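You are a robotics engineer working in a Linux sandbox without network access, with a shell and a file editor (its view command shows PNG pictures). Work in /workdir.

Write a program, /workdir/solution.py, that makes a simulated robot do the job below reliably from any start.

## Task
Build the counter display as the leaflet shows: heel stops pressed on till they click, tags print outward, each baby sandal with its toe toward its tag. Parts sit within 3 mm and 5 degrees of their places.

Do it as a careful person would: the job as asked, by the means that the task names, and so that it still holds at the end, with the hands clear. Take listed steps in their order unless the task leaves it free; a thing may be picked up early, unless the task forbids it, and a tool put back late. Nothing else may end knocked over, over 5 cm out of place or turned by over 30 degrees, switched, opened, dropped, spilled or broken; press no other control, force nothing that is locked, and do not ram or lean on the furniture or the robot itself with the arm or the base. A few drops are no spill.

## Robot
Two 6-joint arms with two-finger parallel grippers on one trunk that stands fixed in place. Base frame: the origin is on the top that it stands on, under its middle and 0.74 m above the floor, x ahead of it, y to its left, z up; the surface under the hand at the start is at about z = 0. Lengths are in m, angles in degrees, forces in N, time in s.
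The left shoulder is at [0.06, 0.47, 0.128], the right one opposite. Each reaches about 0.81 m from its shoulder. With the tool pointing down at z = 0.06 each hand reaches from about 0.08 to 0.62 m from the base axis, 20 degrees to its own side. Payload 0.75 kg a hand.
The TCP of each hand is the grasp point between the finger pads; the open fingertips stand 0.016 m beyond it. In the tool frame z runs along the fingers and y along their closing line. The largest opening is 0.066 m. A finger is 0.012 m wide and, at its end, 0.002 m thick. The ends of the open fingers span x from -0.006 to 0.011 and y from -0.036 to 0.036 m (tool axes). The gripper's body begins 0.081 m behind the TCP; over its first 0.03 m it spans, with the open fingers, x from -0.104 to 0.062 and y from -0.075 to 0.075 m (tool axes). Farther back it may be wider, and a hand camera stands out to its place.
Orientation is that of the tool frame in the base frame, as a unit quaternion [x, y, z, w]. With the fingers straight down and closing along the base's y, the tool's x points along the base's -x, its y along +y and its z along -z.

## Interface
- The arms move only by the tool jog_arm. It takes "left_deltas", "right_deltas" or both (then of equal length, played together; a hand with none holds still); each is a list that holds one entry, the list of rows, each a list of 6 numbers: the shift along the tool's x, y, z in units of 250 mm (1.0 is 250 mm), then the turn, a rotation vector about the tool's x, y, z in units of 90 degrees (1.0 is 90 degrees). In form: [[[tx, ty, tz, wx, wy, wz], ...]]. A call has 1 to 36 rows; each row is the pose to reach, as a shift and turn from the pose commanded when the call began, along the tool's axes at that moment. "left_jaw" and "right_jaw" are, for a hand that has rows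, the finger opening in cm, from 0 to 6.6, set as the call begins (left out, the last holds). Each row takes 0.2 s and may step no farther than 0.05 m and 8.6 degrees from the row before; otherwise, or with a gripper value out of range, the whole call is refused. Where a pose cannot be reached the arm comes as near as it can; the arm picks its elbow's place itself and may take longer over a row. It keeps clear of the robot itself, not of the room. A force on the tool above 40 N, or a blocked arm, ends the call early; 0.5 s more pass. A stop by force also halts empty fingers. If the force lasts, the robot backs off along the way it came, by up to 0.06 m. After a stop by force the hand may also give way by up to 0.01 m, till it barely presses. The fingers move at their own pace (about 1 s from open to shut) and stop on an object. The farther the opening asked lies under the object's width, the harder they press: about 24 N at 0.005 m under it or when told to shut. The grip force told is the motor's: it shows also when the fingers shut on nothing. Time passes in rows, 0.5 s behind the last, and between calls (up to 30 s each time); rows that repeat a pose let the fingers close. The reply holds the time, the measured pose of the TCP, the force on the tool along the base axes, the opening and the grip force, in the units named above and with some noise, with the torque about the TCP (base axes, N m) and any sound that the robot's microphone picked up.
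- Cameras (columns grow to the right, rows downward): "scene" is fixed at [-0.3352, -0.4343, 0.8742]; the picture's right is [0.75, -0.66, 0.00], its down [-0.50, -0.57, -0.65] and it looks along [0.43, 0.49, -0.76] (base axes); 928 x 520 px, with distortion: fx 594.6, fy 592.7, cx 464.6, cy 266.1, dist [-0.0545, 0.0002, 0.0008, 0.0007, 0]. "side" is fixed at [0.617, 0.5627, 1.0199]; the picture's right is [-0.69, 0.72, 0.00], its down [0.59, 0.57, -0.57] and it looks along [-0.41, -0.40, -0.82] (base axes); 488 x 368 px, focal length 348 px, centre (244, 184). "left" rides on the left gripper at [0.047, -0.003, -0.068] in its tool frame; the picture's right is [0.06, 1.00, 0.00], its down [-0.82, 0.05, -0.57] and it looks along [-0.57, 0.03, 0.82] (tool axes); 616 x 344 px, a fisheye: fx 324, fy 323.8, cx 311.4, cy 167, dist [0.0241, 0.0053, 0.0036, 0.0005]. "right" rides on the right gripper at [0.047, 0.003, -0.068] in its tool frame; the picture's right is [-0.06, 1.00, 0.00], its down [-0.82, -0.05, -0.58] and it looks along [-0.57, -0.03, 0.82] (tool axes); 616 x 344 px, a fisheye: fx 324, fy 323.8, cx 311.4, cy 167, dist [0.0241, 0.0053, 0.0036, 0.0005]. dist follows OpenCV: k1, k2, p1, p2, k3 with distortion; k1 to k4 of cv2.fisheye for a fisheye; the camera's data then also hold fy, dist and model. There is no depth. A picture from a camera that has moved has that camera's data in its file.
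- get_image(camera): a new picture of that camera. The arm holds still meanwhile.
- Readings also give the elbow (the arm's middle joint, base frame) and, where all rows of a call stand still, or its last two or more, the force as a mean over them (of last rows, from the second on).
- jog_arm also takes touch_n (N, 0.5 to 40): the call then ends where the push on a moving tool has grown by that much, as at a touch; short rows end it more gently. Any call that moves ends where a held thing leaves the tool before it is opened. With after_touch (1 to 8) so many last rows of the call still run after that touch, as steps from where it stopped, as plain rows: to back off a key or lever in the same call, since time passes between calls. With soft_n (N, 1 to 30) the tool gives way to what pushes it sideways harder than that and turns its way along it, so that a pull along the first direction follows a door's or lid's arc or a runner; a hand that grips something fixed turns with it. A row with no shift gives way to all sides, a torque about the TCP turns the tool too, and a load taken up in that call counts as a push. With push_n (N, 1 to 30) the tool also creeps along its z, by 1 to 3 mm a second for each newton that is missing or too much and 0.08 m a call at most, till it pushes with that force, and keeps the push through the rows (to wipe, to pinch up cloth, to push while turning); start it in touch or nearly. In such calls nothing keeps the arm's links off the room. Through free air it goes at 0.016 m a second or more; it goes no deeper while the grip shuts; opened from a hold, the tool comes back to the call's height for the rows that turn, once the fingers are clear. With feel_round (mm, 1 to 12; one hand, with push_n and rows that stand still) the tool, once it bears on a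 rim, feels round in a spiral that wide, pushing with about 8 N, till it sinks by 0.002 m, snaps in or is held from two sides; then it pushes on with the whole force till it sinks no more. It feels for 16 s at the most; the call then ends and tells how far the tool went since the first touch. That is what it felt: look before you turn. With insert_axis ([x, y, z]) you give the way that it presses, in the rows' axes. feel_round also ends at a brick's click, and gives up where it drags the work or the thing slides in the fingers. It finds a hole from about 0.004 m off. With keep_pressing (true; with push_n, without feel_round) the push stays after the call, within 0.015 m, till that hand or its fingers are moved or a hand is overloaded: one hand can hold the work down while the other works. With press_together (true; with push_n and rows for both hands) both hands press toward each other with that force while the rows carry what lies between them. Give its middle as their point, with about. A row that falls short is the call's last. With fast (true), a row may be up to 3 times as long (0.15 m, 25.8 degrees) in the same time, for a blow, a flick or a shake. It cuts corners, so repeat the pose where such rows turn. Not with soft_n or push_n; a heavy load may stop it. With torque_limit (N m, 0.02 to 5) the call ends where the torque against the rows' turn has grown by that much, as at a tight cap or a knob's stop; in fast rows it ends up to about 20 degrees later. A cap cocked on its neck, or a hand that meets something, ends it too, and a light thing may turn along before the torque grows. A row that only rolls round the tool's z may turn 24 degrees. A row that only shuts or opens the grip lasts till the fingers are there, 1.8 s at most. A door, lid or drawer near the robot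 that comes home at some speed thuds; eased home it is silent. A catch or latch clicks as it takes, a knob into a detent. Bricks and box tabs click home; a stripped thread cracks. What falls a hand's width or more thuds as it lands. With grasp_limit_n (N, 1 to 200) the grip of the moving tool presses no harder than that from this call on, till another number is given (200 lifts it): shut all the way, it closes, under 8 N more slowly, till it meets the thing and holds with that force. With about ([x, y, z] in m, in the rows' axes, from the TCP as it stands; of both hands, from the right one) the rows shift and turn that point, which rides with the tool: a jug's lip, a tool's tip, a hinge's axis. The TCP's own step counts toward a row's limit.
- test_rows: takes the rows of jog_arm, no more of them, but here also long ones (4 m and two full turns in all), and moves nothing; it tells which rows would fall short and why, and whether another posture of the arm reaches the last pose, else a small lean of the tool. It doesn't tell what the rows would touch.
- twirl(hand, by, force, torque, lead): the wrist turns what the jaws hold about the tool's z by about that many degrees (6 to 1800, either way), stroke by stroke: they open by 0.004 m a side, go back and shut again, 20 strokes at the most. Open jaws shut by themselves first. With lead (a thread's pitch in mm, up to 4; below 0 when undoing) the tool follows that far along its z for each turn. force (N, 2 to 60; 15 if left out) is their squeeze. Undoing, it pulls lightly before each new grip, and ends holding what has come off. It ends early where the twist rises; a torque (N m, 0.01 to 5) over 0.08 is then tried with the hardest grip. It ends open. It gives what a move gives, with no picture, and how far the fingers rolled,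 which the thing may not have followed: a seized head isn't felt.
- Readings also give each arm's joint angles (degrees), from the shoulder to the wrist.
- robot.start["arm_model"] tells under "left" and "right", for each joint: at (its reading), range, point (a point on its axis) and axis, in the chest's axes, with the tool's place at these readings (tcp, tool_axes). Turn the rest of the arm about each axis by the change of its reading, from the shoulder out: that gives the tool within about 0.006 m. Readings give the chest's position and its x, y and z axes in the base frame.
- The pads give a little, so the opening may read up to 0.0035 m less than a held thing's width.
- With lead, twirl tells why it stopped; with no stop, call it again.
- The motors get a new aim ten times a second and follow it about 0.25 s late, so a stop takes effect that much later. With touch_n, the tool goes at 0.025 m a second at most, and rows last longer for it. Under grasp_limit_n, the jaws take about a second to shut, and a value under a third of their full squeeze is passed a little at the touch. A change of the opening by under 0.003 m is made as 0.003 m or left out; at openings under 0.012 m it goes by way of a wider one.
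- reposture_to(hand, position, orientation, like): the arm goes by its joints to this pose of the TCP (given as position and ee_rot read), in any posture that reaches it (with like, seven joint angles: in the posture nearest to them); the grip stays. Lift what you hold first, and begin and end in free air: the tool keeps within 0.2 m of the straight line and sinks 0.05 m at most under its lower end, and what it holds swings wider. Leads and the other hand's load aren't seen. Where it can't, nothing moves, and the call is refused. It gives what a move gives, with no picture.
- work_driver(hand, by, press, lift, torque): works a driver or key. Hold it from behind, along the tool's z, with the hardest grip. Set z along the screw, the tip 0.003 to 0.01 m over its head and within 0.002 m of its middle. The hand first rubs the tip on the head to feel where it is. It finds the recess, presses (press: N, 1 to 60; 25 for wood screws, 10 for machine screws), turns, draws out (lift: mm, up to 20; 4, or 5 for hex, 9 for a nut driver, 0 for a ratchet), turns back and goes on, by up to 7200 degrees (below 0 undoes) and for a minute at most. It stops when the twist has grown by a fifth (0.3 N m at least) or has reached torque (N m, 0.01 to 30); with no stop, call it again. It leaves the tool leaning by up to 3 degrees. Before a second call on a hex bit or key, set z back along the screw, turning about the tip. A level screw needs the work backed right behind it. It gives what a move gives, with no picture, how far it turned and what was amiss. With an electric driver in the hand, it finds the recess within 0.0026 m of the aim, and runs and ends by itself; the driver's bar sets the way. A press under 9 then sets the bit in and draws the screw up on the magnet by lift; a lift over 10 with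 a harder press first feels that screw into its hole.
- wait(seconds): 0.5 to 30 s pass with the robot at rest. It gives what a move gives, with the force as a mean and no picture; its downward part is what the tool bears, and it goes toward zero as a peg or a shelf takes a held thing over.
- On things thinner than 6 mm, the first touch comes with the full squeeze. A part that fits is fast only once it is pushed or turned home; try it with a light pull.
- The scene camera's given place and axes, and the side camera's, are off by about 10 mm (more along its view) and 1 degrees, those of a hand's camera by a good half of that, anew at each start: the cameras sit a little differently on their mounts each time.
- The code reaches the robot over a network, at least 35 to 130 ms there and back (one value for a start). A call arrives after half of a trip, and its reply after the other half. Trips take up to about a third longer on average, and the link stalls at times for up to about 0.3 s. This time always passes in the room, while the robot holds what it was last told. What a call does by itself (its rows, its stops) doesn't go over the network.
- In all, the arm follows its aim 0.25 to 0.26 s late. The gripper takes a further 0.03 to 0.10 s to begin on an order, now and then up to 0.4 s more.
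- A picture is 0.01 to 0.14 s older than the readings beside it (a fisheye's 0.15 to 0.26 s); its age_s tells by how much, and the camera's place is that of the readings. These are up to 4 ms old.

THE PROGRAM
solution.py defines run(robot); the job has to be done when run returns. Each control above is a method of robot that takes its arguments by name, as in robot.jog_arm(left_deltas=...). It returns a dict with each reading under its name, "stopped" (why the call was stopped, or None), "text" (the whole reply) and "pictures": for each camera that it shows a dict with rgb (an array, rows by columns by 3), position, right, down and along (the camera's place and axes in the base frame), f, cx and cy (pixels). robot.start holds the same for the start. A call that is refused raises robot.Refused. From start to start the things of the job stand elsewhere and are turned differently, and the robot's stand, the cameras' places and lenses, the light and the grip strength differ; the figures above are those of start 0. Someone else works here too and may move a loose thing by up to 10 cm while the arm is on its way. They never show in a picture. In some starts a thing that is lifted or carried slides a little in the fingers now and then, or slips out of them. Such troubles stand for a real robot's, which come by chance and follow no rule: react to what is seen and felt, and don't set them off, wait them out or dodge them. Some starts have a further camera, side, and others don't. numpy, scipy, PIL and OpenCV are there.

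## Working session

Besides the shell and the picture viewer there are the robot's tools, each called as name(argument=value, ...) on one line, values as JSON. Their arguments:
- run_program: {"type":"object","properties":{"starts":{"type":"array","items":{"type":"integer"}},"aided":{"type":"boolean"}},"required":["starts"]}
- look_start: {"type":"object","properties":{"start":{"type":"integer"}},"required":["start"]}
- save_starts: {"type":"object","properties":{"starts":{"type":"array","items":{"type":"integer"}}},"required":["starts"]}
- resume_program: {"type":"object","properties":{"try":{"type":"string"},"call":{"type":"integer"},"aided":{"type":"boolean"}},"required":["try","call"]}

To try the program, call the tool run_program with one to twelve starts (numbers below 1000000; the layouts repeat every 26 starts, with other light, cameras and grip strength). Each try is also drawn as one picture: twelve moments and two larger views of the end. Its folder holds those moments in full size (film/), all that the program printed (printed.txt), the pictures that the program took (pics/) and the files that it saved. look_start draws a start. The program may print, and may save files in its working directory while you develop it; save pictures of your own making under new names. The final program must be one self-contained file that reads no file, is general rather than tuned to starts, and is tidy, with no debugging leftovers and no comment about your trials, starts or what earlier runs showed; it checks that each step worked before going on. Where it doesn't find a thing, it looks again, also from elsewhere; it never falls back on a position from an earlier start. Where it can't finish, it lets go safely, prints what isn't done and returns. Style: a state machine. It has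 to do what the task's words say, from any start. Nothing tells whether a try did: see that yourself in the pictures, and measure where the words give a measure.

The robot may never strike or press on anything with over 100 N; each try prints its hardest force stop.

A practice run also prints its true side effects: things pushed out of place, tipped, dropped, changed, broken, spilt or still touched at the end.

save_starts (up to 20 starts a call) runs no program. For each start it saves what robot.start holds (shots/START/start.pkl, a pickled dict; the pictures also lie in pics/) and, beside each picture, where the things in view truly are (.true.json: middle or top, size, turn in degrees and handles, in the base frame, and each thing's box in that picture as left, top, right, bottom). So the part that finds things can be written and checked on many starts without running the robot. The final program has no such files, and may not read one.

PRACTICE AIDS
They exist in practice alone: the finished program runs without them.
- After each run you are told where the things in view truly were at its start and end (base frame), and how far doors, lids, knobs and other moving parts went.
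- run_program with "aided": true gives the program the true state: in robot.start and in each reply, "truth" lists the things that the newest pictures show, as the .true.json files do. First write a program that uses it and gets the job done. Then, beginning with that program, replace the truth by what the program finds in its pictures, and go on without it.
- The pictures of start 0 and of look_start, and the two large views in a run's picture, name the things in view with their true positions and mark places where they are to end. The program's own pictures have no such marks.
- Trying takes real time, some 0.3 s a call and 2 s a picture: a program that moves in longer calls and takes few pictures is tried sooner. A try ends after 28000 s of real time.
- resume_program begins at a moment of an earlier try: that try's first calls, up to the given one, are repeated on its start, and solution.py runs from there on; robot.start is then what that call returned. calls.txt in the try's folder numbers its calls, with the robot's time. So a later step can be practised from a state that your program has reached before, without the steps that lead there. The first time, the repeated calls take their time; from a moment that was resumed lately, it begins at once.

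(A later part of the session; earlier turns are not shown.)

```bash
cd /workdir && cat src/f_*.py src/i_*.py
```

```text
# ---------------------------------------------------------------- routes through free air

UPPER_ARM_SOLID = box((-0.03, -0.035, -0.03), (0.08, 0.035, 0.335))
UPPER_SKIN = skin(box((-0.03, -0.035, 0.18), (0.08, 0.035, 0.335)), 0.055)
FORE_SKIN = skin(box((-0.035, -0.045, -0.03), (0.035, 0.045, FOREARM + 0.03)), 0.046)
LEVERS = np.array([0.8, 0.8, 0.55, 0.3, 0.33, 0.14])
ROUTE_MARGIN = 0.022


def perch(arm, bearing, radius, z, tilt=0.0):
    """A tool pose in the arm's own plane; the bearing counts from straight ahead toward the middle."""
    turn = rot_z(arm.chain.side * bearing)
    return pose(arm.chain.shoulder * [1, 1, 0] + turn @ X * radius + Z * z, turn @ rot_y(tilt) @ DOWN)


class Router:
    """Finds an arm's way through a space, with what its hand carries (points in the tool frame)."""

    def __init__(self, arm, space, opening, load=()):
        self.arm, self.space = arm, space
        self.tips = np.vstack([fingers_skin(opening), np.reshape(load, (-1, 3))])
        self.own = Space([UPPER_ARM_SOLID])

    def body_gap(self, q, limit):
        """The room round the arm behind the fingers, and between the hand and the upper arm."""
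        upper, fore, tool = self.arm.frames(q)
        for points in (apply(tool, PALM_SKIN), apply(fore, FORE_SKIN), apply(upper, UPPER_SKIN)):
            limit = self.space.gap(points, limit)
        return self.own.gap(apply(inverse(upper) @ tool, np.vstack([PALM_SKIN[::3], self.tips[::3]])), limit)

    def gap(self, q, limit=0.06):
        return self.space.gap(apply(self.arm.tool(q), self.tips), self.body_gap(q, limit))

    def is_free(self, a, b, margin_a=ROUTE_MARGIN, margin_b=ROUTE_MARGIN):
        """Whether the straight way in the joints keeps the margin, which may taper toward its ends."""
        length, gone = abs(b - a) @ LEVERS + 1e-9, 0.0
        while gone < length:
            margin = min(ROUTE_MARGIN, margin_a + 0.1 * gone, margin_b + 0.1 * (length - gone))
            spare = self.gap(a + (b - a) * gone / length) - margin
            if spare < 0:
                return False
            gone += max(0.008, 1.3 * spare)
        return True

    def ways_out(self, q):
        """Short straight ways from q into freer air, as lists of waypoints."""
        T, ways = self.arm.tool(q), [[q]]
        margin = self.gap(q) - 2 * MM
        inward = unit((self.arm.chain.shoulder - T[:3, 3]) * [1, 1, 0])
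        for direction in (Z, -T[:3, 2], unit(Z + inward), unit(Z - inward)):
            way = [q]
            for rise in (0.04, 0.09, 0.15, 0.22):
                step = self.arm.joints(shifted(T, direction * rise))
                if step is None or not self.is_free(way[-1], step, margin + 0.1 * (rise - 0.04)):
                    break
                way = way + [step]
                ways.append(way)
        return ways

    def route(self, a, b):
        """Joint waypoints from a to b, or None."""
        margin_a, margin_b = self.gap(a) - 2 * MM, self.gap(b) - 2 * MM
        if self.is_free(a, b, margin_a, margin_b):
            return [b]
        outs, ins = self.ways_out(a), self.ways_out(b)
        random = np.random.default_rng(0)
        vias = [[]]
        for _ in range(30):
            bearing = random.uniform(min(a[0], b[0]) - 0.3, max(a[0], b[0]) + 0.3)
            q = self.arm.joints(perch(self.arm, bearing, random.uniform(0.22, 0.42), random.uniform(0.2, 0.34), random.uniform(-0.3, 0.3)))
            if q is not None and self.gap(q) > 1.5 * ROUTE_MARGIN:
                vias.append([np.r_[q[:5], random.choice([a[5], b[5], 0.0])]])
        options = [(out, via, back[::-1]) for out in outs for via in vias for back in ins]
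        options.sort(key=lambda option: (abs(np.diff(sum(option, []), axis=0)) @ LEVERS).sum() + 0.5 * len(option[1]))
        known = {}
        for out, via, back in options:
            legs = list(zip([out[-1]] + via, via + [back[0]]))
            for p, q in legs:
                key = p.tobytes(), q.tobytes()
                if key not in known:
                    known[key] = self.is_free(p, q, margin_a if p is a else ROUTE_MARGIN, margin_b if q is b else ROUTE_MARGIN)
                if not known[key]:
                    break
            else:
                return self.shortened(out + via + back, margin_a, margin_b)[1:]
        return None

    def shortened(self, path, margin_a, margin_b):
        k = 1
        while k < len(path) - 1:
            if self.is_free(path[k - 1], path[k + 1], margin_a if k == 1 else ROUTE_MARGIN, margin_b if k == len(path) - 2 else ROUTE_MARGIN):
                path = path[:k] + path[k + 1:]
            else:
                k += 1
        return path


# ---------------------------------------------------------------- finding the parts

LEVELS = (0.007, 0.016, 0.028)
PAINTS = ("wood", "red", "green", "blue", "black")
ROUGHLY_ON_TABLE = spread([8 * MM, 8 * MM, 0.7 * MM], np.array([0.1, 0.1, 10]) * DEG)
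DROPPED = spread([8 * MM, 8 * MM, 4 * MM], np.array([3, 3, 10]) * DEG)


class Thing:
    """A part and where it is believed to be. Its seat is its place in the display, once it is there."""

    def __init__(self, kind, T):
        self.kind, self.T, self.seat, self.evidence, self.failed_grips = kind, T, None, 0.0, []
        self.is_judged, self.has_clicked, self.placings = False, False, 0

    def solids(self):
        return placed(self.T, self.kind.solids)

    def middle(self):
        return apply(self.T, self.kind.solids[0].T[:3, 3]) if self.kind.family != "sandal" else apply(self.T, Z * 0.02)

    def sits_well(self, T):
        """Whether the part lies near enough to this pose; the demand eases with each placing."""
        miss, (sideways, height, turn) = abs(difference(self.T, T)), np.array(self.kind.leeway) * (0.9 + 0.1 * self.placings)
        return norm(miss[:2]) < sideways and miss[2] < height and miss[3:5 if self.kind.is_round else 6].max() < turn

    def weigh_mark(self, view, occluders):
        """Adds what a view tells about the part's front and back; tells whether that turned it round."""
        if self.kind.has_mark:
            self.evidence += self.kind.mark(view, self.T, occluders)
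        turned = self.evidence < 0
        if turned:
            self.T, self.evidence = self.T @ pose(turn=rot_z(np.pi)), -self.evidence
        return turned


def space_of(things, more=()):
    return Space([solid for thing in things for solid in thing.solids()] + list(more))


def body_points(kind):
    """Points well inside a part's solids that show its main paint."""
    corners = np.array(list(itertools.product((-0.5, 0.5), (-0.5, 0.5), (-0.7, -0.25, 0.25, 0.7))))
    if kind.family == "sandal":
        return np.vstack([((a + b) / 2)[4:-4] for a, b in kind.ribbons[:-3]])
    return apply(kind.solids[0].T, corners * kind.solids[0].half)


def paint_share(kind, T, views, occluders):
    """How much of a part at this pose shows its paint, and how much of it is in view."""
    points, painted, seen = apply(T, body_points(kind)), 0.0, 0
    for view in views:
        uv = view.project(points)
        clear = view.is_clear(uv) & ~(occluders + view.robot_shape).hides(view.eye, points)
        painted, seen = painted + view.sample(view.feature(kind.paint), uv)[clear].sum(), seen + clear.sum()
    return painted / max(seen, 1), seen / len(points)


def best_views(views, place, occluders, count):
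    """The views that show a place nearest and least hidden."""
    points, ranks = place + 0.02 * np.array([X, -X, Y, -Y, Z]), []
    for view in views:
        clear = view.is_clear(view.project(points))
        if clear.any():
            clear &= ~(occluders + view.robot_shape).hides(view.eye, points)
        ranks.append(clear.mean() ** 2 / norm(place - view.eye))
    return [views[k] for k in np.argsort(ranks)[::-1][:count] if ranks[k] > 0.3]


class PaintMaps:
    """For each paint and level over the ground, the share of the views that see this paint there."""

    def __init__(self, views, hiding, ground):
        self.ground = ground.T[2, 3] + ground.half[2]
        self.is_over = Space([ground]).distances(GRID.reshape(-1, 3) + Z * self.ground).reshape(GRID.shape[:2]) < MM
        self.maps = np.zeros((len(LEVELS),) + GRID.shape[:2] + (len(PAINTS),), np.float32)
        self.weight = np.zeros((len(LEVELS),) + GRID.shape[:2], np.float32)
        for view in views:
            depth = view.depth_image(hiding + view.robot_shape, 2 * MM)
            distance = norm(GRID - view.eye)
            worth = (view.eye[2] > 0.3 * distance) / np.maximum(distance, 0.2) ** 2
            paints = np.dstack([view.feature(paint) for paint in PAINTS])
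            for k, z in enumerate(LEVELS):
                image, clear = from_above(view, paints, self.ground + z, depth)
                self.maps[k] += image * (clear * worth)[..., None]
                self.weight[k] += clear * worth
        self.maps /= self.weight[..., None] + 1e-6
        self.weight = (self.weight > 0).astype(np.float32)

    def guesses(self, kind, rest, count):
        """The poses at which a part in this rest fits the maps best."""
        size = int(max(norm(apply(rest @ s.T, s.half * [1, 1, k])[:2]) for s in kind.solids for k in (1, -1)) / CELL) + 6
        cells = np.stack(np.meshgrid(*[np.arange(-size, size + 1) * CELL] * 2, [0.0], indexing="ij"), -1).reshape(-1, 3)
        upright = rest[2, 2] > 0.9
        yaws = [0.0] if kind.is_round and upright else np.arange(0, 180 if kind.has_mark and upright else 360, 10) * DEG
        scores = []
        for yaw in yaws:
            space = Space(placed(pose(turn=rot_z(yaw)) @ rest, kind.solids))
            terms = {1: [0, 0], -1: [0, 0]}
            for k, z in enumerate(LEVELS):
                distances = space.distances(cells + Z * z)
                for paint in set(kind.paints()):
                    inside = ramp(distances[np.array(kind.paints()) == paint].min(0), 1.5 * MM, -1.5 * MM)
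                    ring = ramp(abs(distances.min(0) - 0.009), 0.006, 0.003)
                    for sign, kernel in ((1, inside), (-1, ring)) if inside.sum() > 2 else ():
                        kernel = kernel.reshape(2 * size + 1, -1).astype(np.float32)
                        terms[sign][0] += cv2.filter2D(self.maps[k, ..., PAINTS.index(paint)], -1, kernel)
                        terms[sign][1] += 0.8 * cv2.filter2D(self.weight[k], -1, kernel) + 0.2 * kernel.sum()
            scores.append(sum(sign * total / area for sign, (total, area) in terms.items()))
        best, turn = np.max(scores, 0), np.argmax(scores, 0)
        peaks = np.argwhere((best >= cv2.dilate(best, np.ones((5, 5)))) & (best > 0.12) & self.is_over)
        peaks = sorted(map(tuple, peaks), key=lambda at: -best[at])[:count]
        return [pose(GRID[at] + Z * self.ground, rot_z(yaws[turn[at]])) @ rest for at in peaks]


def merit(kind, fit):
    return (fit.matched - kind.least_support * fit.expected) / (fit.expected + 15)


def is_still_there(thing, views, occluders):
    """Whether the views show the part where it is believed to be, or cannot tell; follows a loose one that has shifted a little."""
    kind, near = thing.kind, best_views(views, thing.middle(), occluders, 3)
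    painted, in_view = paint_share(kind, thing.T, near, occluders)
    if in_view < 0.7:
        return True
    fit = fit_outline(near, kind.outline, thing.T, ROUGHLY_ON_TABLE if thing.T[2, 3] < PLATE_TOP else DROPPED, (4, 2, 2), occluders)
    note("   still", kind.name, "%.0f/%.0f paint %.2f view %.1f" % (fit.matched, fit.expected, painted, in_view), difference(fit.T, thing.T) / np.repeat([MM, DEG], 3))  # dev
    if thing.seat is not None:
        return painted > kind.least_paint / 3 or support(fit) > 0.4
    if merit(kind, fit) > 0 and norm(fit.T[:3, 3] - thing.T[:3, 3]) > 3 * MM:
        thing.T = fit.T
    return support(fit) > 0.7 * kind.least_support and painted > kind.least_paint / 2


def find_near(views, kind, T, occluders):
    """Seeks a part that has been dropped onto this pose; None if it is not there."""
    near = best_views(views, Thing(kind, T).middle(), occluders, 3)
    starts = [shifted(T @ slip, 0.007 * way) for slip in kind.slips for way in (0 * X, X, -X, Y, -Y, Z)]
    fits = [fit_outline(near, kind.outline, start, DROPPED, (10, 6, 3, 2), occluders) for start in starts if near]
    fit = max(fits, key=partial(merit, kind), default=None)
    if fit is None or merit(kind, fit) < 0.05 or paint_share(kind, fit.T, near, occluders)[0] < kind.least_paint:
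        return None
    return Thing(kind, fit.T)


def find_parts(views, wanted, known, fixed, ground=TABLE, fallen=False):
    """Seeks parts of the wanted kinds (a list with repeats) on top of a solid, among the known things and fixed solids."""
    found, wanted = [], list(wanted)
    maps = PaintMaps(views, space_of(known, fixed), ground)
    for family in ("shelf", "sandal", "post", "tag", "stop"):
        occluders, options = space_of(known + found, fixed), []
        for kind in dict.fromkeys(kind for kind in wanted if kind.family == family):
            count = 16 if family == "post" else 3 + 2 * wanted.count(kind)
            for T in (T for rest in kind.rests[:None if fallen else 1] for T in maps.guesses(kind, rest, count)):
                for start in [T] + [T @ pose(turn=rot_z(np.pi))] * (family == "sandal"):
                    thing = Thing(kind, start)
                    near = best_views(views, thing.middle(), occluders, 5)
                    if near and occluders.gap(apply(start, body_points(kind))) > -2 * MM and paint_share(kind, start, near, occluders)[0] > kind.least_paint / 2:
                        thing.T = fit_outline(near, kind.outline, start, ROUGHLY_ON_TABLE, (8, 5, 3, 2), occluders).T
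                        options.append((thing, near))
        while options:
            occluders, rated = space_of(known + found, fixed), []
            for thing, near in options:
                if thing.kind in wanted and occluders.gap(apply(thing.T, body_points(thing.kind))) > 0:
                    fit = fit_outline(near, thing.kind.outline, thing.T, ROUGHLY_ON_TABLE, (2,), occluders)
                    thing.T, painted = fit.T, paint_share(thing.kind, fit.T, near, occluders)[0]
                    rated.append((merit(thing.kind, fit) * (painted > thing.kind.least_paint), thing, near))
            rated.sort(key=lambda entry: -entry[0])
            if not rated or rated[0][0] <= 0:
                break
            _, thing, near = rated[0]
            found.append(thing)
            wanted.remove(thing.kind)
            options = [entry[1:] for entry in rated[1:]]
    for thing in found:
        occluders = space_of([other for other in known + found if other is not thing], fixed)
        for view in views:
            thing.weigh_mark(view, occluders + view.robot_shape)
    return found
```

```bash
cd /workdir && cat src/j_*.py
```

```text
# ---------------------------------------------------------------- planning grips and moves

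PAD_MIDDLE = 0.0025
HOVER = 0.025
RELAY_COST = 5.0
TURNS = np.array([pose(turn=rot_z(angle * DEG)) for angle in range(0, 360, 15)])
SKEWS = np.array([pose(turn=rot_z(turn * DEG) @ rot_y(lean * DEG)) for turn in (0, -15, 15, -30, 30) for lean in (0, -12, 12, -24, 24)])
TIP_SKIN = FINGER_SKIN[FINGER_SKIN[:, 2] > -0.01] * [1, 0, 1]

# A grip is the tool's pose in the part's frame. A berth is where an arm holds a part with it at the start
# or end of a move, with the opening that the fingers have room for and how far they go straight up.
Grip = namedtuple("Grip", "T width cost")
Berth = namedtuple("Berth", "arm grip part opening rise cost")
Move = namedtuple("Move", "thing pick place seat cost")


class Seat:
    """A place in the display, given on the plate or on the part in another seat."""

    def __init__(self, kind, column, place, base=None):
        self.kind, self.column, self.place, self.base, self.thing = kind, column, pose(place), base, None
        self.name = f"{kind.name} in the {('left', 'middle', 'right')[column]} column"

    def pose(self, plate):
        return (plate if self.base is None else self.base.pose(plate)) @ self.place

    def is_done(self):
        return self.thing is not None and (self.kind is not STOP or self.thing.has_clicked)


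def leaflet_steps():
    """The seats, step by step as the leaflet has them."""
    posts = [Seat(POSTS[c], c, (x, y, PLATE_TOP)) for c, y in enumerate(COLUMNS) for x in PEG_ROWS]
    shelves = [Seat(SHELF, c, (np.mean(PEG_ROWS), y, PLATE_TOP + POSTS[c].length)) for c, y in enumerate(COLUMNS)]
    stops = [Seat(STOP, c, (SHELF.pin, 0, SHELF.thickness), shelf) for c, shelf in enumerate(shelves)]
    tags = [Seat(TAGS[c], c, (SLOT_ROW, y, PLATE_TOP - Tag.engage)) for c, y in enumerate(COLUMNS)]
    sandals = [Seat(SANDALS[c], c, (-0.008, 0, SHELF.thickness), shelf) for c, shelf in enumerate(shelves)]
    return [posts, shelves, stops, tags, sandals]


def is_upright(T):
    return T[2, 2] > 0.9


def part_skin(kind, step=0.012):
    return np.vstack([skin(solid, step) for solid in kind.solids])


def straddles():
    """Tool poses in a shelf's frame with one open fingertip on the heel stop and the other on the shelf.

    The pin lies behind the rear post, so a push on the stop alone would lever the shelf off the front post."""
    lean, result = np.arcsin(STOP.length / (FULL_OPENING + 2 * MM)), []
    for tilt, flip in itertools.product(range(-40, 41, 10), (0, np.pi)):
        R = rot_y(-lean) @ rot_x(tilt * DEG) @ rot_z(np.pi / 2) @ DOWN @ rot_z(flip)
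        tip = np.array([0.003 - 0.005 * np.sign(round(R[2, 0], 3)), np.sign(R[0, 1]) * FULL_OPENING / 2, FINGERTIP])
        result.append((pose((SHELF.pin, 0, SHELF.thickness + STOP.length) - R @ tip, R), tip, (tilt / 35) ** 2))
    return result


def grips(kind, T):
    """The grips that suit a part lying at this pose, with the fingertips clear of what it rests on."""
    ground, result = apply(T, part_skin(kind))[:, 2].min(), []
    flips = (0,) if kind.is_round else (0, np.pi)
    rolls = (0, np.pi) if kind.is_round and not is_upright(T) else (0,)
    for pinch, flip, roll in itertools.product(kind.pinches, flips, rolls):
        for tilt in pinch.tilts:
            G = pose(pinch.point, rot_z(pinch.turn + roll) @ rot_y(tilt * DEG) @ DOWN @ rot_z(flip)) @ pose((-PAD_MIDDLE, 0, -pinch.depth))
            W = T @ G
            if W[2, 2] < -0.45 and abs(W[2, 1]) < 0.2:
                back = max(0, (kind.floor - apply(G, TIP_SKIN)[:, 2].min()) / -G[2, 2], (ground + 1.5 * MM - apply(W, TIP_SKIN)[:, 2].min()) / -W[2, 2])
                if pinch.depth + back < 0.02:
                    result.append(Grip(G @ pose(-Z * back), pinch.width, pinch.cost + (tilt / 35) ** 2))
    return result


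class Planner:
    """Plans how one part gets to a seat: at once, or by way of a free spot on the table."""

    def __init__(self, arms, thing, others, fixed, plate, ahead=()):
        """fixed maps each arm to the solids that it must keep clear of, apart from the parts and the plate.
        ahead are the parts as they will stand in the display by the time that this one is needed."""
        self.arms, self.thing, self.kind, self.fixed, self.plate = arms, thing, thing.kind, fixed, plate
        self.present, self.others = others, others + list(ahead)
        self.grips = [grip._replace(cost=grip.cost + 3 * sum(np.allclose(grip.T, T, atol=0.002) for T in thing.failed_grips))
                      for grip in grips(self.kind, thing.T)]
        self.skin = part_skin(self.kind)

    def spaces(self, arm, T):
        """What the fingers and what the rest of the arm must avoid, by a part at this pose."""
        under = apply(T, self.skin)
        under = under[under[:, 2] < under[:, 2].min() + 2 * MM]
        groups = [other.solids() for other in (self.present if T is self.thing.T else self.others)] + [placed(self.plate, PLATE_SOLIDS)]
        beside_it = [solids for solids in groups if under[0, 2] < 0.005 or Space(solids).gap(under) > 2 * MM]
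        return Space(sum(beside_it, self.fixed[arm])), Space(sum(groups, self.fixed[arm] + [TABLE]))

    def rise(self, grip, T, picking):
        if not picking:
            return self.kind.engage + HOVER
        return apply(T, self.skin)[:, 2].max() - apply(T @ grip.T, FINGER_SKIN)[:, 2].min() + HOVER

    def strains(self, arm, grip, poses, rise):
        tools = poses @ grip.T
        return np.maximum(arm.strain(tools), arm.strain(shifted(tools, Z * (rise + 0.012))))

    def berth(self, arm, grip, poses, picking, spaces):
        """The best of these poses of the part for the grip, or None."""
        rise, best, skews = self.rise(grip, poses[0], picking), None, self.skews(poses)
        strains = self.strains(arm, grip, poses, rise) + (skews / (12 * DEG)) ** 2
        for k in np.argsort(strains):
            if strains[k] >= (np.inf if best is None else best.cost):
                break
            tools = [shifted(poses[k] @ grip.T, Z * height) for height in (0, rise / 2, rise)]
            body = Router(arm, spaces[1], 0.0)
            room = min(body.body_gap(arm.solve(tool), 0.03) for tool in tools)
            for slack in (0.007, 0.004, 0.0022) if room > 0.005 else ():
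                opening = min(FULL_OPENING, grip.width + 2 * slack + 0.04 * np.sin(skews[k]))
                gap = spaces[0].gap(np.vstack([apply(tool, fingers_skin(opening)) for tool in tools]), 0.012)
                cost = strains[k] + 4 * ramp(room, 0.025, 0.0) ** 2 + 5 * ramp(gap, 0.01, 0.0) ** 3 + 4 * ramp(slack, 0.007, 0.001) ** 2
                if gap > 0.5 * MM and (best is None or cost < best.cost):
                    best = Berth(arm, grip, poses[k], opening, rise, cost)
        return best

    def turned(self, T):
        return T @ TURNS if self.kind.is_round and is_upright(T) else T[None]

    def skewed(self, T, grip):
        """The poses that a hand may go by to pick the part: a thin one swings into line with the closing pads."""
        pivot = pose(apply(grip.T, (PAD_MIDDLE, 0, 0.006)))
        return T @ pivot @ SKEWS @ inverse(pivot) if grip.width < 0.01 else self.turned(T)

    def skews(self, poses):
        return norm(rotvec(poses[0, :3, :3].T @ poses[:, :3, :3])) * (not self.kind.is_round)

    def berths(self, grips, seat=None):
        """For every arm and grip, a bound on the cost and a function that gives the berth: at a seat, or where the part lies."""
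        T, picking, table = self.thing.T if seat is None else seat.pose(self.plate), seat is None, {}
        for arm in self.arms:
            spaces = self.spaces(arm, T)
            for k, grip in enumerate(grips):
                poses = self.skewed(T, grip) if picking else self.turned(T)
                bound = (self.strains(arm, grip, poses, self.rise(grip, T, picking)) + (self.skews(poses) / (12 * DEG)) ** 2).min()
                if bound < np.inf:
                    table[arm, k] = bound + grip.cost / 2, cache(partial(self.berth, arm, grip, poses, picking, spaces))
        return table

    def direct(self, seat, limit=np.inf):
        picks, places, best = self.berths(self.grips), self.berths(self.grips, seat), None
        for key in sorted((key for key in picks if key in places), key=lambda key: picks[key][0] + places[key][0]):
            if picks[key][0] + places[key][0] >= limit:
                break
            pick = picks[key][1]()
            place = pick and places[key][1]()
            if place and pick.cost + place.cost + pick.grip.cost < limit:
                limit = pick.cost + place.cost + pick.grip.cost
                best = Move(self.thing, pick, place, seat, limit)
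        return best

    def best_berths(self, count, seat=None):
        found = []
        for bound, berth in sorted(self.berths(self.grips if seat is None else grips(self.kind, pose()), seat).values(), key=lambda entry: entry[0]):
            if len(found) >= count and bound > found[count - 1].cost + found[count - 1].grip.cost / 2:
                break
            found = sorted(filter(None, found + [berth()]), key=lambda b: b.cost + b.grip.cost / 2)
        return found[:count]

    def spots(self):
        """Upright poses of the part on the free table, and a cost for crowded and for outlying ones."""
        space = space_of(self.others, self.fixed[self.arms[0]] + placed(self.plate, PLATE_SOLIDS))
        cells = GRID[::3, ::3].reshape(-1, 3)
        cells = cells[(cells[:, 0] > 0.04) & (cells[:, 0] < 0.6) & (abs(cells[:, 1]) < 0.55)]
        free = np.minimum(space.distances(cells + Z * 0.008).min(0), space.distances(cells + Z * 0.07).min(0))
        lookup = cKDTree(cells)
        poses = np.array([pose(cell) for cell in cells[free > 0.03]])
        if not self.kind.is_round:
            poses = (poses[:, None] @ TURNS).reshape(-1, 4, 4)
        foot = np.unique(np.round(part_skin(self.kind, 0.03) * [1, 1, 0], 3), axis=0)
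        apart, nearest = lookup.query(foot @ poses[:, :3, :3].transpose(0, 2, 1) + poses[:, None, :3, 3])
        room = (free[nearest] - apart).min(1)
        cost = 3 * ramp(room, 0.04, 0.005) ** 2 + 0.5 * norm(poses[:, :3, 3] - self.plate[:3, 3])
        return poses[room > 0.012], cost[room > 0.012]

    def relay(self, seat, limit=np.inf, picks=None):
        """A move to a spot from which the part can then be brought to the seat."""
        picks = picks or self.best_berths(5)
        places = self.best_berths(4, seat) if picks else []
        if not places:
            return None
        spots, crowding = self.spots()
        turns = TURNS[::2] if self.kind.is_round else TURNS[:1]

        def bounds(berth, picking):
            strains = self.strains(berth.arm, berth.grip, spots[:, None] @ turns, self.rise(berth.grip, pose(), picking))
            return strains.min(1) + berth.cost + berth.grip.cost / 2
        downs, ups = np.array([bounds(b, False) for b in picks]), np.array([bounds(b, True) for b in places])
        totals = downs[:, None] + ups[None] + crowding + RELAY_COST
        best, tries = None, 0
        while totals.min() < limit and tries < (150 if best is None else 25):
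            i, j, k = np.unravel_index(np.argmin(totals), totals.shape)
            pick, place, tries = picks[i], places[j], tries + 1
            totals[i, j, (norm(spots[:, :3, 3] - spots[k, :3, 3]) < 0.02) & (spots[:, :3, 0] @ spots[k, :3, 0] > 0.9)] = np.inf
            totals[:, :, k] += 0.3
            down = self.berth(pick.arm, pick.grip, self.turned(spots[k]), False, self.spaces(pick.arm, spots[k]))
            up = down and self.berth(place.arm, place.grip, self.turned(spots[k]), True, self.spaces(place.arm, spots[k]))
            cost = up and sum(b.cost + b.grip.cost / 4 for b in (pick, down, up, place)) + crowding[k] + RELAY_COST
            if up and cost < limit:
                best, limit = Move(self.thing, pick, down, None, cost), cost
        return best

    def onward(self, held, seat, aside):
        """A move for the part as it now lies in the fingers: to the seat if that suits, or else onto the table."""
        T, tips = seat.pose(self.plate), apply(held.grip.T, TIP_SKIN)
        if not aside and tips[:, 2].min() > self.kind.floor - 2.5 * MM and Space(self.kind.solids).gap(tips) < -1.5 * MM:
            place = self.berth(held.arm, held.grip, self.turned(T), False, self.spaces(held.arm, T))
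            if place is not None:
                return Move(self.thing, held, place, seat, place.cost)
        return self.relay(seat, picks=[held])
```

```bash
cd /workdir && sed -n 1,300p src/z_job.py
```

```text
# ---------------------------------------------------------------- the job

SEEN_BEFORE = spread([4 * MM, 4 * MM, 1.2 * MM], np.array([0.25, 0.25, 4]) * DEG)
IN_DISPLAY = spread([1.5 * MM, 1.5 * MM, 1.2 * MM], np.array([0.15, 0.15, 0.4]) * DEG)
AS_IT_IS = spread(0.2 * MM, 0.2 * DEG)
JUST_PLACED = spread([3 * MM, 3 * MM, 3 * MM], np.array([1, 2, 3]) * DEG)
ENTRY_SHIFTS = 1.2 * MM * np.array([0 * X, 0 * X, X, -X, Y, -Y])
LIGHT_GRIP, FULL_GRIP = 1.0, 200.0
MOST_TROUBLES, MOST_STATES = 16, 700


class Job:
    """The state machine: each state is a method that returns the next one."""

    def __init__(self, robot):
        self.arms = [Arm(robot, name) for name in ("left", "right")]
        self.calibration, self.room, self.steps = Calibration(self.arms), Room(), leaflet_steps()
        self.seats = sum(self.steps, [])
        self.things, self.views, self.unconfirmed, self.parked = [], [], [], set()
        self.plate = self.seat = self.move = self.hold = self.goal = self.spot = None
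        self.arm, self.entries, self.troubles, self.is_in_doubt = self.arms[0], 0, 0, False

    # ------------------------------------------------------------ what is where

    def other(self, arm):
        return self.arms[arm is self.arms[0]]

    def parking(self, arm):
        return arm.joints(perch(arm, 12 * DEG, 0.28, 0.28))

    def furniture(self):
        return TRUNK + self.room.solids()

    def missing(self):
        kinds = [seat.kind for seat in self.seats]
        for thing in self.things:
            kinds.remove(thing.kind)
        return kinds

    def space(self, arm, without=None):
        """Everything that an arm could run into."""
        other = self.other(arm)
        return space_of([thing for thing in self.things if thing is not without],
                        self.furniture() + link_solids(other.frames(other.q)) + [TABLE]
                        + ([] if self.plate is None else placed(self.plate, PLATE_SOLIDS)))

    def occluders(self, view, *without):
        return space_of([thing for thing in self.things if thing not in without], view.robot_shape + self.room.leaflet_solids())

    def planner(self, thing, others=None, ahead=()):
        fixed = {arm: self.furniture() + link_solids(self.other(arm).frames(self.parking(self.other(arm)))) for arm in self.arms}
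        return Planner(self.arms, thing, [other for other in others or self.things if other is not thing], fixed, self.plate, ahead)

    def put_in_seat(self, thing, seat):
        thing.T, thing.seat, seat.thing = seat.pose(self.plate), seat, thing

    def unseat(self, thing):
        if thing.seat is not None:
            thing.seat.thing, thing.seat = None, None

    # ------------------------------------------------------------ getting about

    def high_router(self, arm):
        """Routes that stay above any part, seen or not."""
        return Router(arm, self.space(arm) + [PARTS_ZONE], arm.opening)

    def go_high(self, arm, q):
        """Takes an empty hand to these joint angles over the top of everything; tells whether there was a way."""
        router, path = self.high_router(arm), []
        if router.gap(arm.q) < 0.01:
            ways = Router(arm, self.space(arm), arm.opening).ways_out(arm.q)
            path = min(ways, key=lambda way: (-min(router.gap(way[-1]), 0.025), len(way)))[1:]
        rest = router.route(path[-1] if path else arm.q, q)
        if rest is not None:
            self.parked.discard(arm)
            self.arm = arm
            arm.follow(path + rest, FULL_OPENING if not path else None)
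        return rest is not None

    def park(self, arm):
        if arm not in self.parked and not self.go_high(arm, self.parking(arm)):
            raise Trouble(f"the {arm.name} arm finds no way to its parking place")
        self.parked.add(arm)

    def go_to(self, arm, T, opening, shunned=()):
        """Takes an empty hand to a pose among the parts, with the other arm out of the way."""
        self.park(self.other(arm))
        self.parked.discard(arm)
        self.arm, q = arm, arm.joints(T)
        for more in (shunned, ()) if q is not None else ():
            path = Router(arm, self.space(arm) + more, max(arm.opening, opening)).route(arm.q, q)
            if path is not None:
                return arm.follow(path, opening)
        raise Trouble(f"the {arm.name} arm finds no way there")

    # ------------------------------------------------------------ looking

    def look(self, arm):
        view, other = arm.look(), self.other(arm)
        view.robot_shape = TRUNK + link_solids(other.frames(other.q)) + link_solids(arm.frames(arm.q))[:2]
        note_view(view)  # dev
        return view

    def sight_plate(self, arm):
        view = self.look(arm)
        self.views.append(view)
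        if sum(s.arm is arm and not s.of_plate for s in self.calibration.sightings) < 3:
            self.calibration.see_fingers(view)
        seen = self.calibration.see_plate(view, Space(view.robot_shape))
        self.plate = self.calibration.plate
        return seen

    def lookout(self, arm, options, centre, radius):
        """Goes to the option that best shows what is still unseen within a circle; tells whether one was worth it."""
        spots, worth = self.room.wanted(self.plate)
        worth = worth * np.where(spots[:, 1] * arm.chain.side < 0.1, 1.0, 0.2) * (norm(spots - centre) < radius)
        router, hiding = self.high_router(arm), space_of([thing for thing in self.things if thing.seat], TRUNK + self.room.leaflet_solids())
        gains = [(worth @ shown(arm, q, spots, hiding)) / (1 + 0.15 * abs(q - arm.q).max()) for q in options]
        for k in np.argsort(gains)[::-1]:
            if gains[k] > 12 and router.gap(options[k]) > 0.025 and self.go_high(arm, options[k]):
                del options[k]
                return True
        return False

    def confirm(self, thing, view, prior=SEEN_BEFORE):
        """Corrects a part's pose by a close view; tells whether the part is there."""
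        occluders = self.occluders(view, thing) + placed(self.plate, PLATE_SOLIDS[:1])
        fit = best_fit(view, thing.kind.outline, [thing.T], prior, 16, occluders, thing.kind.roughness)
        note_fit("confirm", view, thing.kind.outline, fit, thing.T)  # dev
        there = merit(thing.kind, fit) > 0 and paint_share(thing.kind, fit.T, [view], occluders)[0] > thing.kind.least_paint / 2
        if there:
            thing.T = fit.T
        return there

    def is_holding(self):
        return self.hold is not None and self.arm.opening > self.move.pick.grip.width - 0.007

    def see_hold(self, view):
        """Measures how the part lies in the fingers."""
        thing, kind = self.move.thing, self.move.thing.kind
        if not self.is_holding():
            raise Trouble(f"the {kind.name} has left the fingers")
        prior = spread(np.array([3, 0.4, 3]) * MM, np.array([0.5, 4, 0.5]) * DEG, view.tool[:3, :3])
        outline = partial(in_frame, kind.outline, self.hold)
        fit = best_fit(view, outline, [view.tool], prior, 24, roughness=kind.roughness)
        if support(fit) < 0.75:
            starts = [view.tool @ pose((x * 0.004, 0, z * 0.004), rot_y(a * 7 * DEG)) for x, z, a in np.r_[np.eye(3), -np.eye(3)]]
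            fit = best_fit(view, outline, [view.tool] + starts, prior, 24, roughness=kind.roughness)
        unchanged = fit_outline([view], outline, view.tool, AS_IT_IS, (2,), roughness=kind.roughness, lenient=True)
        is_credible = is_within(fit.T, view.tool, 1.2 * MM, 1.5 * DEG) or is_clearly_better(fit, unchanged)
        note_fit("hold %s %.0f" % ("+" if is_credible else "-", unchanged.matched), view, outline, fit, view.tool, True)  # dev
        if support(fit) > 0.35 and is_credible and not is_within(fit.T, view.tool, *kind.blur):
            self.hold = inverse(view.tool) @ fit.T @ self.hold
        thing.T = view.tool @ self.hold

    def see_seat(self, view, seat):
        """Where a seat is, as this view shows it."""
        outline, T, base = plate_outline, self.plate, None
        if seat.base is not None:
            outline, T, base = SHELF.outline_with_pin if seat.kind is STOP else SHELF.outline, seat.base.pose(self.plate), seat.base.thing
        fit = best_fit(view, outline, [T], IN_DISPLAY, 12, self.occluders(view, base))
        note_fit("seat", view, outline, fit, T)  # dev
        if fit.expected > 30 and support(fit) < 0.3:
            raise Trouble(f"the place for the {seat.name} does not look as it should")
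        return (fit.T if fit.matched > 10 and support(fit) > 0.45 else T) @ seat.place

    def verify(self, seat, view):
        """Checks in a view that a part sits in its seat; a part that lies off it is to be placed again."""
        thing, T = seat.thing, self.see_seat(view, seat)
        kind, occluders = thing.kind, self.occluders(view, thing) + placed(self.plate, PLATE_SOLIDS[:1])
        fit = best_fit(view, kind.outline, [T @ slip for slip in kind.slips], JUST_PLACED, 12, occluders, kind.roughness)
        note_fit("verify " + kind.name, view, kind.outline, fit, T)  # dev
        painted, in_view = paint_share(kind, fit.T, [view], occluders)
        if in_view > 0.4 and painted < kind.least_paint / 3 and support(fit) < 0.4:
            raise Trouble(f"the {seat.name} is not there")
        if fit.matched > 12 and merit(kind, fit) > 0:
            thing.T = fit.T
            if thing.sits_well(T):
                self.put_in_seat(thing, seat)
            else:
                print(f"The {seat.name} sits badly and is placed again.")
                self.unseat(thing)

    # ------------------------------------------------------------ states: getting to know the table

    def calibrate(self):
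        for arm in self.arms:
            self.park(self.other(arm))
            for bearing, radius, z, tilt in ((62, 0.36, 0.3, 0), (64, 0.48, 0.28, -10), (45, 0.36, 0.3, 0), (75, 0.4, 0.3, 0)):
                q = arm.joints(perch(arm, bearing * DEG, radius, z, tilt * DEG))
                if q is not None and self.go_high(arm, q) and self.sight_plate(arm):
                    break
            else:
                raise Trouble("the plate is not in sight")
            for q in in_order(arm.aim, self.calibration.best_viewpoints(arm, self.high_router(arm), 6)):
                if self.go_high(arm, q):
                    self.sight_plate(arm)
            for view in self.views:
                view.refresh()
                if view.arm is arm:
                    self.room.add(view)
            options = lookouts(arm)
            for _ in range(10):
                self.room.find_leaflet(self.plate)
                if not self.lookout(arm, options, np.zeros(3), np.inf):
                    break
                self.sight_plate(arm)
                self.room.add(self.views[-1])
        self.room.find_leaflet(self.plate)
        return self.take_stock

    def take_stock(self):
        for view in self.views:
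            view.refresh()
        fixed = TRUNK + self.room.leaflet_solids() + placed(self.plate, PLATE_SOLIDS[:1])
        self.things += find_parts(self.views, self.missing(), self.things, fixed)
        note("stock", "missing", [k.name for k in self.missing()], "plate", show(self.plate), len(self.views))  # dev
        return self.choose

    def search(self):
        """Looks over the table afresh, in ever wider circles round the trouble spot, until every part is accounted for."""
        self.views, self.is_in_doubt = [], False
        self.room.covered[:] = 0
        for radius in (0.15, 0.35, np.inf):
            for arm in sorted(self.arms, key=lambda arm: norm(arm.chain.shoulder - self.spot)):
                options, before = lookouts(arm), len(self.views)
                self.park(self.other(arm))
                while len(self.views) < before + 8 and self.lookout(arm, options, self.spot, radius):
                    self.views.append(self.look(arm))
                    self.room.add(self.views[-1])
                if len(self.views) > before and self.review():
                    return self.choose
        return self.choose

    def review(self):
        """Brings the plate and the parts up to date by the newest views; tells whether all parts are known."""
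        self.follow_plate()
        fixed = TRUNK + self.room.leaflet_solids() + placed(self.plate, PLATE_SOLIDS[:1])
        for thing in list(self.things):
            if not is_still_there(thing, self.views, space_of([other for other in self.things if other is not thing], fixed)):
                note("gone", thing.kind.name, show(thing.T))  # dev
                self.unseat(thing)
                self.things.remove(thing)
        for seat in self.seats:
            if seat.thing is None and seat.kind in self.missing() and norm((seat.pose(self.plate)[:3, 3] - self.spot)[:2]) < 0.06:
                self.find_at_seat(seat, space_of(self.things, fixed))
        shelves = [thing.solids()[0] for thing in self.things if thing.kind is SHELF]
        for ground in [TABLE] + placed(self.plate, PLATE_SOLIDS[:1]) + shelves:
            if self.missing() and (ground is TABLE or len(self.views) > 2):
                found = find_parts(self.views, self.missing(), self.things, fixed, ground, fallen=True)
                note("found", [(t.kind.name, show(t.T)) for t in found])  # dev
                self.things += found
        return not self.missing()

    def find_at_seat(self, seat, occluders):
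        """Takes note of a part that has fallen into its seat or onto it, so that it is placed afresh."""
        thing = find_near(self.views, seat.kind, seat.pose(self.plate), occluders)
        note("at seat", seat.name, thing and show(thing.T))  # dev
        if thing is not None:
            self.things.append(thing)
            for view in self.views:
                thing.weigh_mark(view, occluders + view.robot_shape)

    def follow_plate(self):
        """Takes the display along if the views show that its plate has been moved."""
        for view in best_views(self.views, self.plate[:3, 3], Space(TRUNK), 1):
            occluders = self.occluders(view)
            fit = best_fit(view, plate_outline, [self.plate], SEEN_BEFORE, 12, occluders)
            if support(fit) < 0.5:
                fit = best_fit(view, plate_outline, [self.plate] + plate_guesses(view)[:8], SEEN_BEFORE, 20, Space(view.robot_shape))
            note_fit("plate", view, plate_outline, fit, self.plate)  # dev
            if fit.matched > 50 and support(fit) > 0.5 and not is_within(fit.T, self.plate, 2.5 * MM, DEG):
                self.plate = pose(fit.T[:3, 3] * [1, 1, 0], rot_z(heading(fit.T)))
                for seat in self.seats:
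                    if seat.thing is not None:
                        seat.thing.T = seat.pose(self.plate)

    # ------------------------------------------------------------ states: moving one part

    def choose(self):
        checkpoint(self)  # dev
        self.move, self.entries = None, 0
        if self.troubles >= MOST_TROUBLES:
            return self.finish
        if self.is_in_doubt:
            return self.search
        step = next((step for step in self.steps if not all(seat.is_done() for seat in step)), None)
        if step is None:
            return self.inspect
        for self.seat in step:
            if self.seat.thing is not None and not self.seat.is_done():
                return self.press_home
        for self.seat in self.seats[self.seats.index(step[-1]) + 1:]:
            self.move = self.early_move(self.seat)
            if self.move is not None:
                return self.approach
        for self.seat in (seat for seat in step if seat.thing is None):
            self.move = self.best_move(self.seat)
            if self.move is not None:
                return self.approach
```

```bash
cd /workdir && sed -n 300,540p src/z_job.py
```

```text
                return self.approach
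        self.spot = self.plate[:3, 3]
        raise Trouble(f"no {self.seat.kind.family} can be found and gripped")

    def loose(self, kind):
        return [thing for thing in self.things if thing.kind is kind and thing.seat is None]

    def best_move(self, seat):
        planners, best = [self.planner(thing) for thing in self.loose(seat.kind)], None
        for plan in (Planner.direct, Planner.relay):
            for planner in planners if plan is Planner.direct or best is None or best.cost > RELAY_COST + 2 else ():
                best = plan(planner, seat, np.inf if best is None else best.cost) or best
        return best

    def early_move(self, seat):
        """A move that fetches a part for a later seat from where the display would wall it in, or None."""
        step = next(k for k, step in enumerate(self.steps) if seat in step)
        earlier = sum(self.steps[:step], [])
        ahead = [Thing(other.kind, other.pose(self.plate)) for other in earlier if other.thing is None]
        staying = [thing for thing in self.things if thing.seat or all(thing.kind is not other.kind for other in earlier)]
        for thing in self.loose(seat.kind):
            if not thing.is_judged and norm(thing.middle() - self.plate[:3, 3]) < 0.33:
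                thing.is_judged = True
                later = min((berth.cost for berth in self.planner(thing, staying + ahead).best_berths(1)), default=np.inf)
                move = later > 5 and self.planner(thing, ahead=ahead).relay(seat, later + RELAY_COST)
                if move:
                    return move
        return None

    def approach(self):
        note_move(self.move, self.seat)  # dev
        thing, pick = self.move.thing, self.move.pick
        was, self.spot = thing.T, thing.middle()
        leeway = cylinder(0.16, 0, apply(was, part_skin(thing.kind))[:, 2].max(), *self.spot[:2])
        self.go_to(pick.arm, shifted(pick.part @ pick.grip.T, Z * pick.rise), pick.opening, [leeway])
        view = self.look(pick.arm)
        found_again = any(kind is thing.kind and norm(place - self.spot) < 0.004 for kind, place in self.unconfirmed)
        if not self.confirm(thing, view, SEEN_BEFORE if was[2, 3] < PLATE_TOP + 0.01 else JUST_PLACED) and not found_again:
            self.things.remove(thing)
            self.unconfirmed.append((thing.kind, self.spot))
            raise Trouble(f"the {thing.kind.name} is not where it was")
        if thing.weigh_mark(view, self.occluders(view, thing)) or not is_within(thing.T, was, 0.006, 6 * DEG):
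            return self.choose
        self.move = self.move._replace(pick=pick._replace(part=thing.T @ inverse(was) @ pick.part))
        return self.grasp

    def grasp(self):
        thing, pick = self.move.thing, self.move.pick
        arm, T = pick.arm, pick.part @ pick.grip.T
        thing.failed_grips.append(pick.grip.T)
        for height in sorted({pick.rise - HOVER + 0.012, pick.rise - HOVER + 0.003, 0.006, 0.0}, reverse=True):
            arm.glide(shifted(T, Z * height))
            note("  down %.0f" % (height / MM), difference(arm.tool(), shifted(T, Z * height))[:3] / MM, arm.bearing)  # dev
            if arm.bearing > 14 and arm.tool()[2, 3] > T[2, 3] + 0.004:
                raise Trouble(f"the fingers met something on their way down to the {thing.kind.name}")
        arm.set_jaw(0, grasp_limit_n=FULL_GRIP)
        note("  grip", arm.opening, arm.squeeze, difference(arm.tool(), T)[:3] / MM)  # dev
        if abs(arm.opening - pick.grip.width) > 0.007:
            raise Trouble(f"the fingers missed the {thing.kind.name}")
        ideal = inverse(pick.grip.T)
        self.hold = nudged(ideal, difference(inverse(arm.tool()) @ pick.part, ideal) * [1, 0, 1, 0, 1, 0])
        arm.glide(shifted(T, Z * pick.rise), touching=True)
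        return self.carry

    def held(self):
        """The berth in which the part is now in the hand."""
        pick = self.move.pick
        return pick._replace(grip=pick.grip._replace(T=inverse(self.hold)))

    def carry(self):
        """Takes the part to just over its place, by the way that it really lies in the fingers."""
        thing, arm = self.move.thing, self.arm
        self.see_hold(self.look(arm))
        if not is_within(inverse(self.hold), self.move.place.grip.T, 0.004, 5 * DEG):
            self.move = self.planner(thing).onward(self.held(), self.seat, self.move.seat is None) or self.move
            note_move(self.move, self.seat)  # dev
        q = arm.joints(shifted(self.move.place.part @ inverse(self.hold), Z * self.move.place.rise))
        path = q is not None and Router(arm, self.space(arm, thing), arm.opening, apply(self.hold, part_skin(thing.kind))).route(arm.q, q)
        if not path:
            raise Trouble(f"there is no way to carry the {thing.kind.name}")
        arm.follow(path, stride=0.03)
        if thing.kind is STOP and self.move.seat is not None:
            arm.set_jaw(0, grasp_limit_n=LIGHT_GRIP)
        return self.hover

    def hover(self):
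        """Takes a last look at the part in the fingers and at its place below."""
        hold, view = self.hold, self.look(self.arm)
        self.see_hold(view)
        if not is_within(inverse(self.hold), inverse(hold), 0.004, 5 * DEG):
            return self.carry
        self.goal = self.move.place.part
        self.spot = self.goal[:3, 3]
        if self.move.seat is not None:
            self.goal = self.see_seat(view, self.seat) @ inverse(self.seat.pose(self.plate)) @ self.goal
        return self.set_down

    def set_down(self):
        """Lowers the part onto its place. A heel stop is held so lightly that it gives way before the shelf does."""
        kind, arm, seated = self.move.thing.kind, self.arm, self.move.seat is not None
        T, engage, level = self.goal @ inverse(self.hold), kind.engage * seated, self.goal[2, 3]
        arm.line_up(shifted(T, Z * engage + ENTRY_SHIFTS[self.entries] * bool(engage)), self.hold[:3, 3], 0.5 * MM if seated else 3 * MM)
        arm.sink(self.hold[:3, 3], level + (engage - 0.0045 if engage else MM))
        if engage and kind is STOP:
            self.see_hold(self.look(arm))
        elif engage and (arm.tool() @ self.hold)[2, 3] < level + engage - 0.0025:
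            arm.glide(shifted(T, -Z * 0.002), 0.004, touching=True)
        miss = difference(arm.tool() @ self.hold, self.goal)
        note("  set", difference(arm.tool() @ self.hold, self.goal) / np.repeat([MM, DEG], 3), arm.reply[arm.name + "_force"], arm.squeeze)  # dev
        if miss[2] < (0.0065 if kind is STOP else 0.0035) if engage else not seated or norm(miss[:2]) < (1.2 + 0.3 * self.entries) * MM:
            return self.let_go
        self.entries += 1
        if self.entries == len(ENTRY_SHIFTS):
            raise Trouble(f"the {self.seat.name} does not go in")
        arm.glide(shifted(T, Z * self.move.place.rise), touching=True)
        return self.hover

    def let_go(self):
        thing, arm, place = self.move.thing, self.arm, self.move.place
        arm.set_jaw(place.opening, grasp_limit_n=FULL_GRIP)
        thing.T, thing.failed_grips, self.hold = self.goal, [], None
        if self.move.seat is not None:
            self.put_in_seat(thing, self.seat)
            thing.placings += 1
        arm.rise(self.planner(thing).rise(place.grip, self.goal, True))
        return self.check

    def check(self):
        thing, view = self.move.thing, self.look(self.arm)
        if thing.seat is not None:
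            self.verify(thing.seat, view)
        elif not self.confirm(thing, view):
            raise Trouble(f"the {thing.kind.name} did not stay where it was put")
        return self.choose

    def press_home(self):
        """Presses a heel stop until it clicks, rocking the hand's weight from the shelf over onto the stop."""
        shelf, stop = self.seat.base.pose(self.plate), self.seat.thing
        self.spot, options = stop.middle(), []
        for arm, (T, tip, cost) in itertools.product(self.arms, straddles()):
            tools = np.array([shelf @ T, shifted(shelf @ T, Z * (HOVER + 0.012))])
            cost += arm.strain(tools).max() + (arm is not self.arm)
            if cost < np.inf:
                room = Router(arm, self.planner(stop).spaces(arm, shelf)[1], 0.0).body_gap(arm.solve(tools[0]), 0.03)
                options += [(cost + 4 * ramp(room, 0.025, 0.0) ** 2, arm, T, tip)] * bool(room > 0.005)
        if not options:
            raise Trouble(f"neither hand reaches the {self.seat.name}")
        _, arm, T, tip = min(options, key=lambda option: option[0])
        note("PRESS", arm.name, show(T), _)  # dev
        self.go_to(arm, shifted(shelf @ T, Z * HOVER), FULL_OPENING)
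        T = self.see_seat(self.look(arm), self.seat) @ inverse(self.seat.place) @ T
        clicks = arm.clicks
        arm.line_up(T, tip, MM)
        arm.sink(tip, apply(T, tip)[2] - MM)
        for _ in range(8):
            if arm.clicks == clicks and arm.bearing < 33:
                arm.bear_down(tip, 5.0, shelf[:3, 1] * 0.25 * DEG)
                note("  press", difference(arm.tool(), T) / np.repeat([MM, DEG], 3), arm.reply[arm.name + "_force"], arm.reply[arm.name + "_torque"], arm.opening)  # dev
        stop.has_clicked = arm.clicks > clicks
        arm.rise(HOVER + 0.01)
        view = self.look(arm)
        self.verify(self.seat, view)
        self.verify(self.seat.base, view)
        if not stop.has_clicked:
            raise Trouble(f"the {self.seat.name} did not click")
        return self.choose

    # ------------------------------------------------------------ states: trouble and the end

    def recover(self):
        """Frees the hand, puts aside what it holds, and has the table looked over."""
        arm, self.is_in_doubt = self.arm, True
        if not self.is_holding():
            if self.hold is not None:
                self.spot = arm.tool()[:3, 3] * [1, 1, 0]
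                self.things.remove(self.move.thing)
            self.hold = None
            arm.set_jaw(max(arm.opening, self.move.pick.opening if self.move else 0.0), grasp_limit_n=FULL_GRIP)
        if arm.tool()[2, 3] < 0.22:
            arm.rise(0.04)
        arm.reset_aim()
        if self.hold is not None:
            held, self.entries = self.held(), 0
            self.move = self.planner(self.move.thing).onward(held, self.seat, True) or self.move._replace(place=held, seat=None)
            return self.carry
        return self.choose if self.things else self.calibrate

    def inspect(self):
        """Looks the finished display over from above."""
        self.views, self.spot = [], self.plate[:3, 3]
        spots = np.array([seat.thing.middle() for seat in self.seats[-6:]])
        for arm in (self.arm, self.other(self.arm)):
            self.park(self.other(arm))
            options = sorted(lookouts(arm), key=lambda q: norm(arm.camera(q)[:3, 3] - spots.mean(0)) - shown(arm, q, spots, Space(TRUNK)).sum())
            if any(self.high_router(arm).gap(q) > 0.025 and self.go_high(arm, q) for q in options):
                self.views.append(self.look(arm))
        if not self.review():
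            raise Trouble("a part has left its place")
        return self.finish

    def finish(self):
        for arm in self.arms:
            self.park(arm)
        return None

    def give_up(self):
        """Lowers what the hand still holds until something bears it, lets go and clears the hands."""
        if self.is_holding():
            load = apply(self.hold, part_skin(self.move.thing.kind))
            for _ in range(40):
                if self.arm.bearing < 12 and apply(self.arm.tool(), load)[:, 2].min() > 2 * MM:
                    self.arm.glide(shifted(self.arm.tool(), -Z * 0.007), touching=True)
            self.arm.set_jaw(self.move.pick.opening, grasp_limit_n=FULL_GRIP)
            self.hold = None
            self.arm.rise(0.06)
        return self.finish

    def report(self):
        undone = [seat.name for seat in self.seats if not seat.is_done()]
        print("Not done: " + "; ".join(undone) + "." if undone else "The display is built.")


def run(robot):
    job = Job(robot)
    state = job.calibrate
    state = job.choose if RESUME else state  # dev
    for _ in range(MOST_STATES):
        try:
            state = state()
        except Exception as trouble:
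            print(f"Trouble: {trouble}.")
            note("TROUBLE", trouble if isinstance(trouble, Trouble) else traceback.format_exc())  # dev
            job.troubles += 1
            state = job.recover if job.troubles <= MOST_TROUBLES else job.give_up
        if state is None or job.troubles > MOST_TROUBLES + 3:
            break
    job.report()
```

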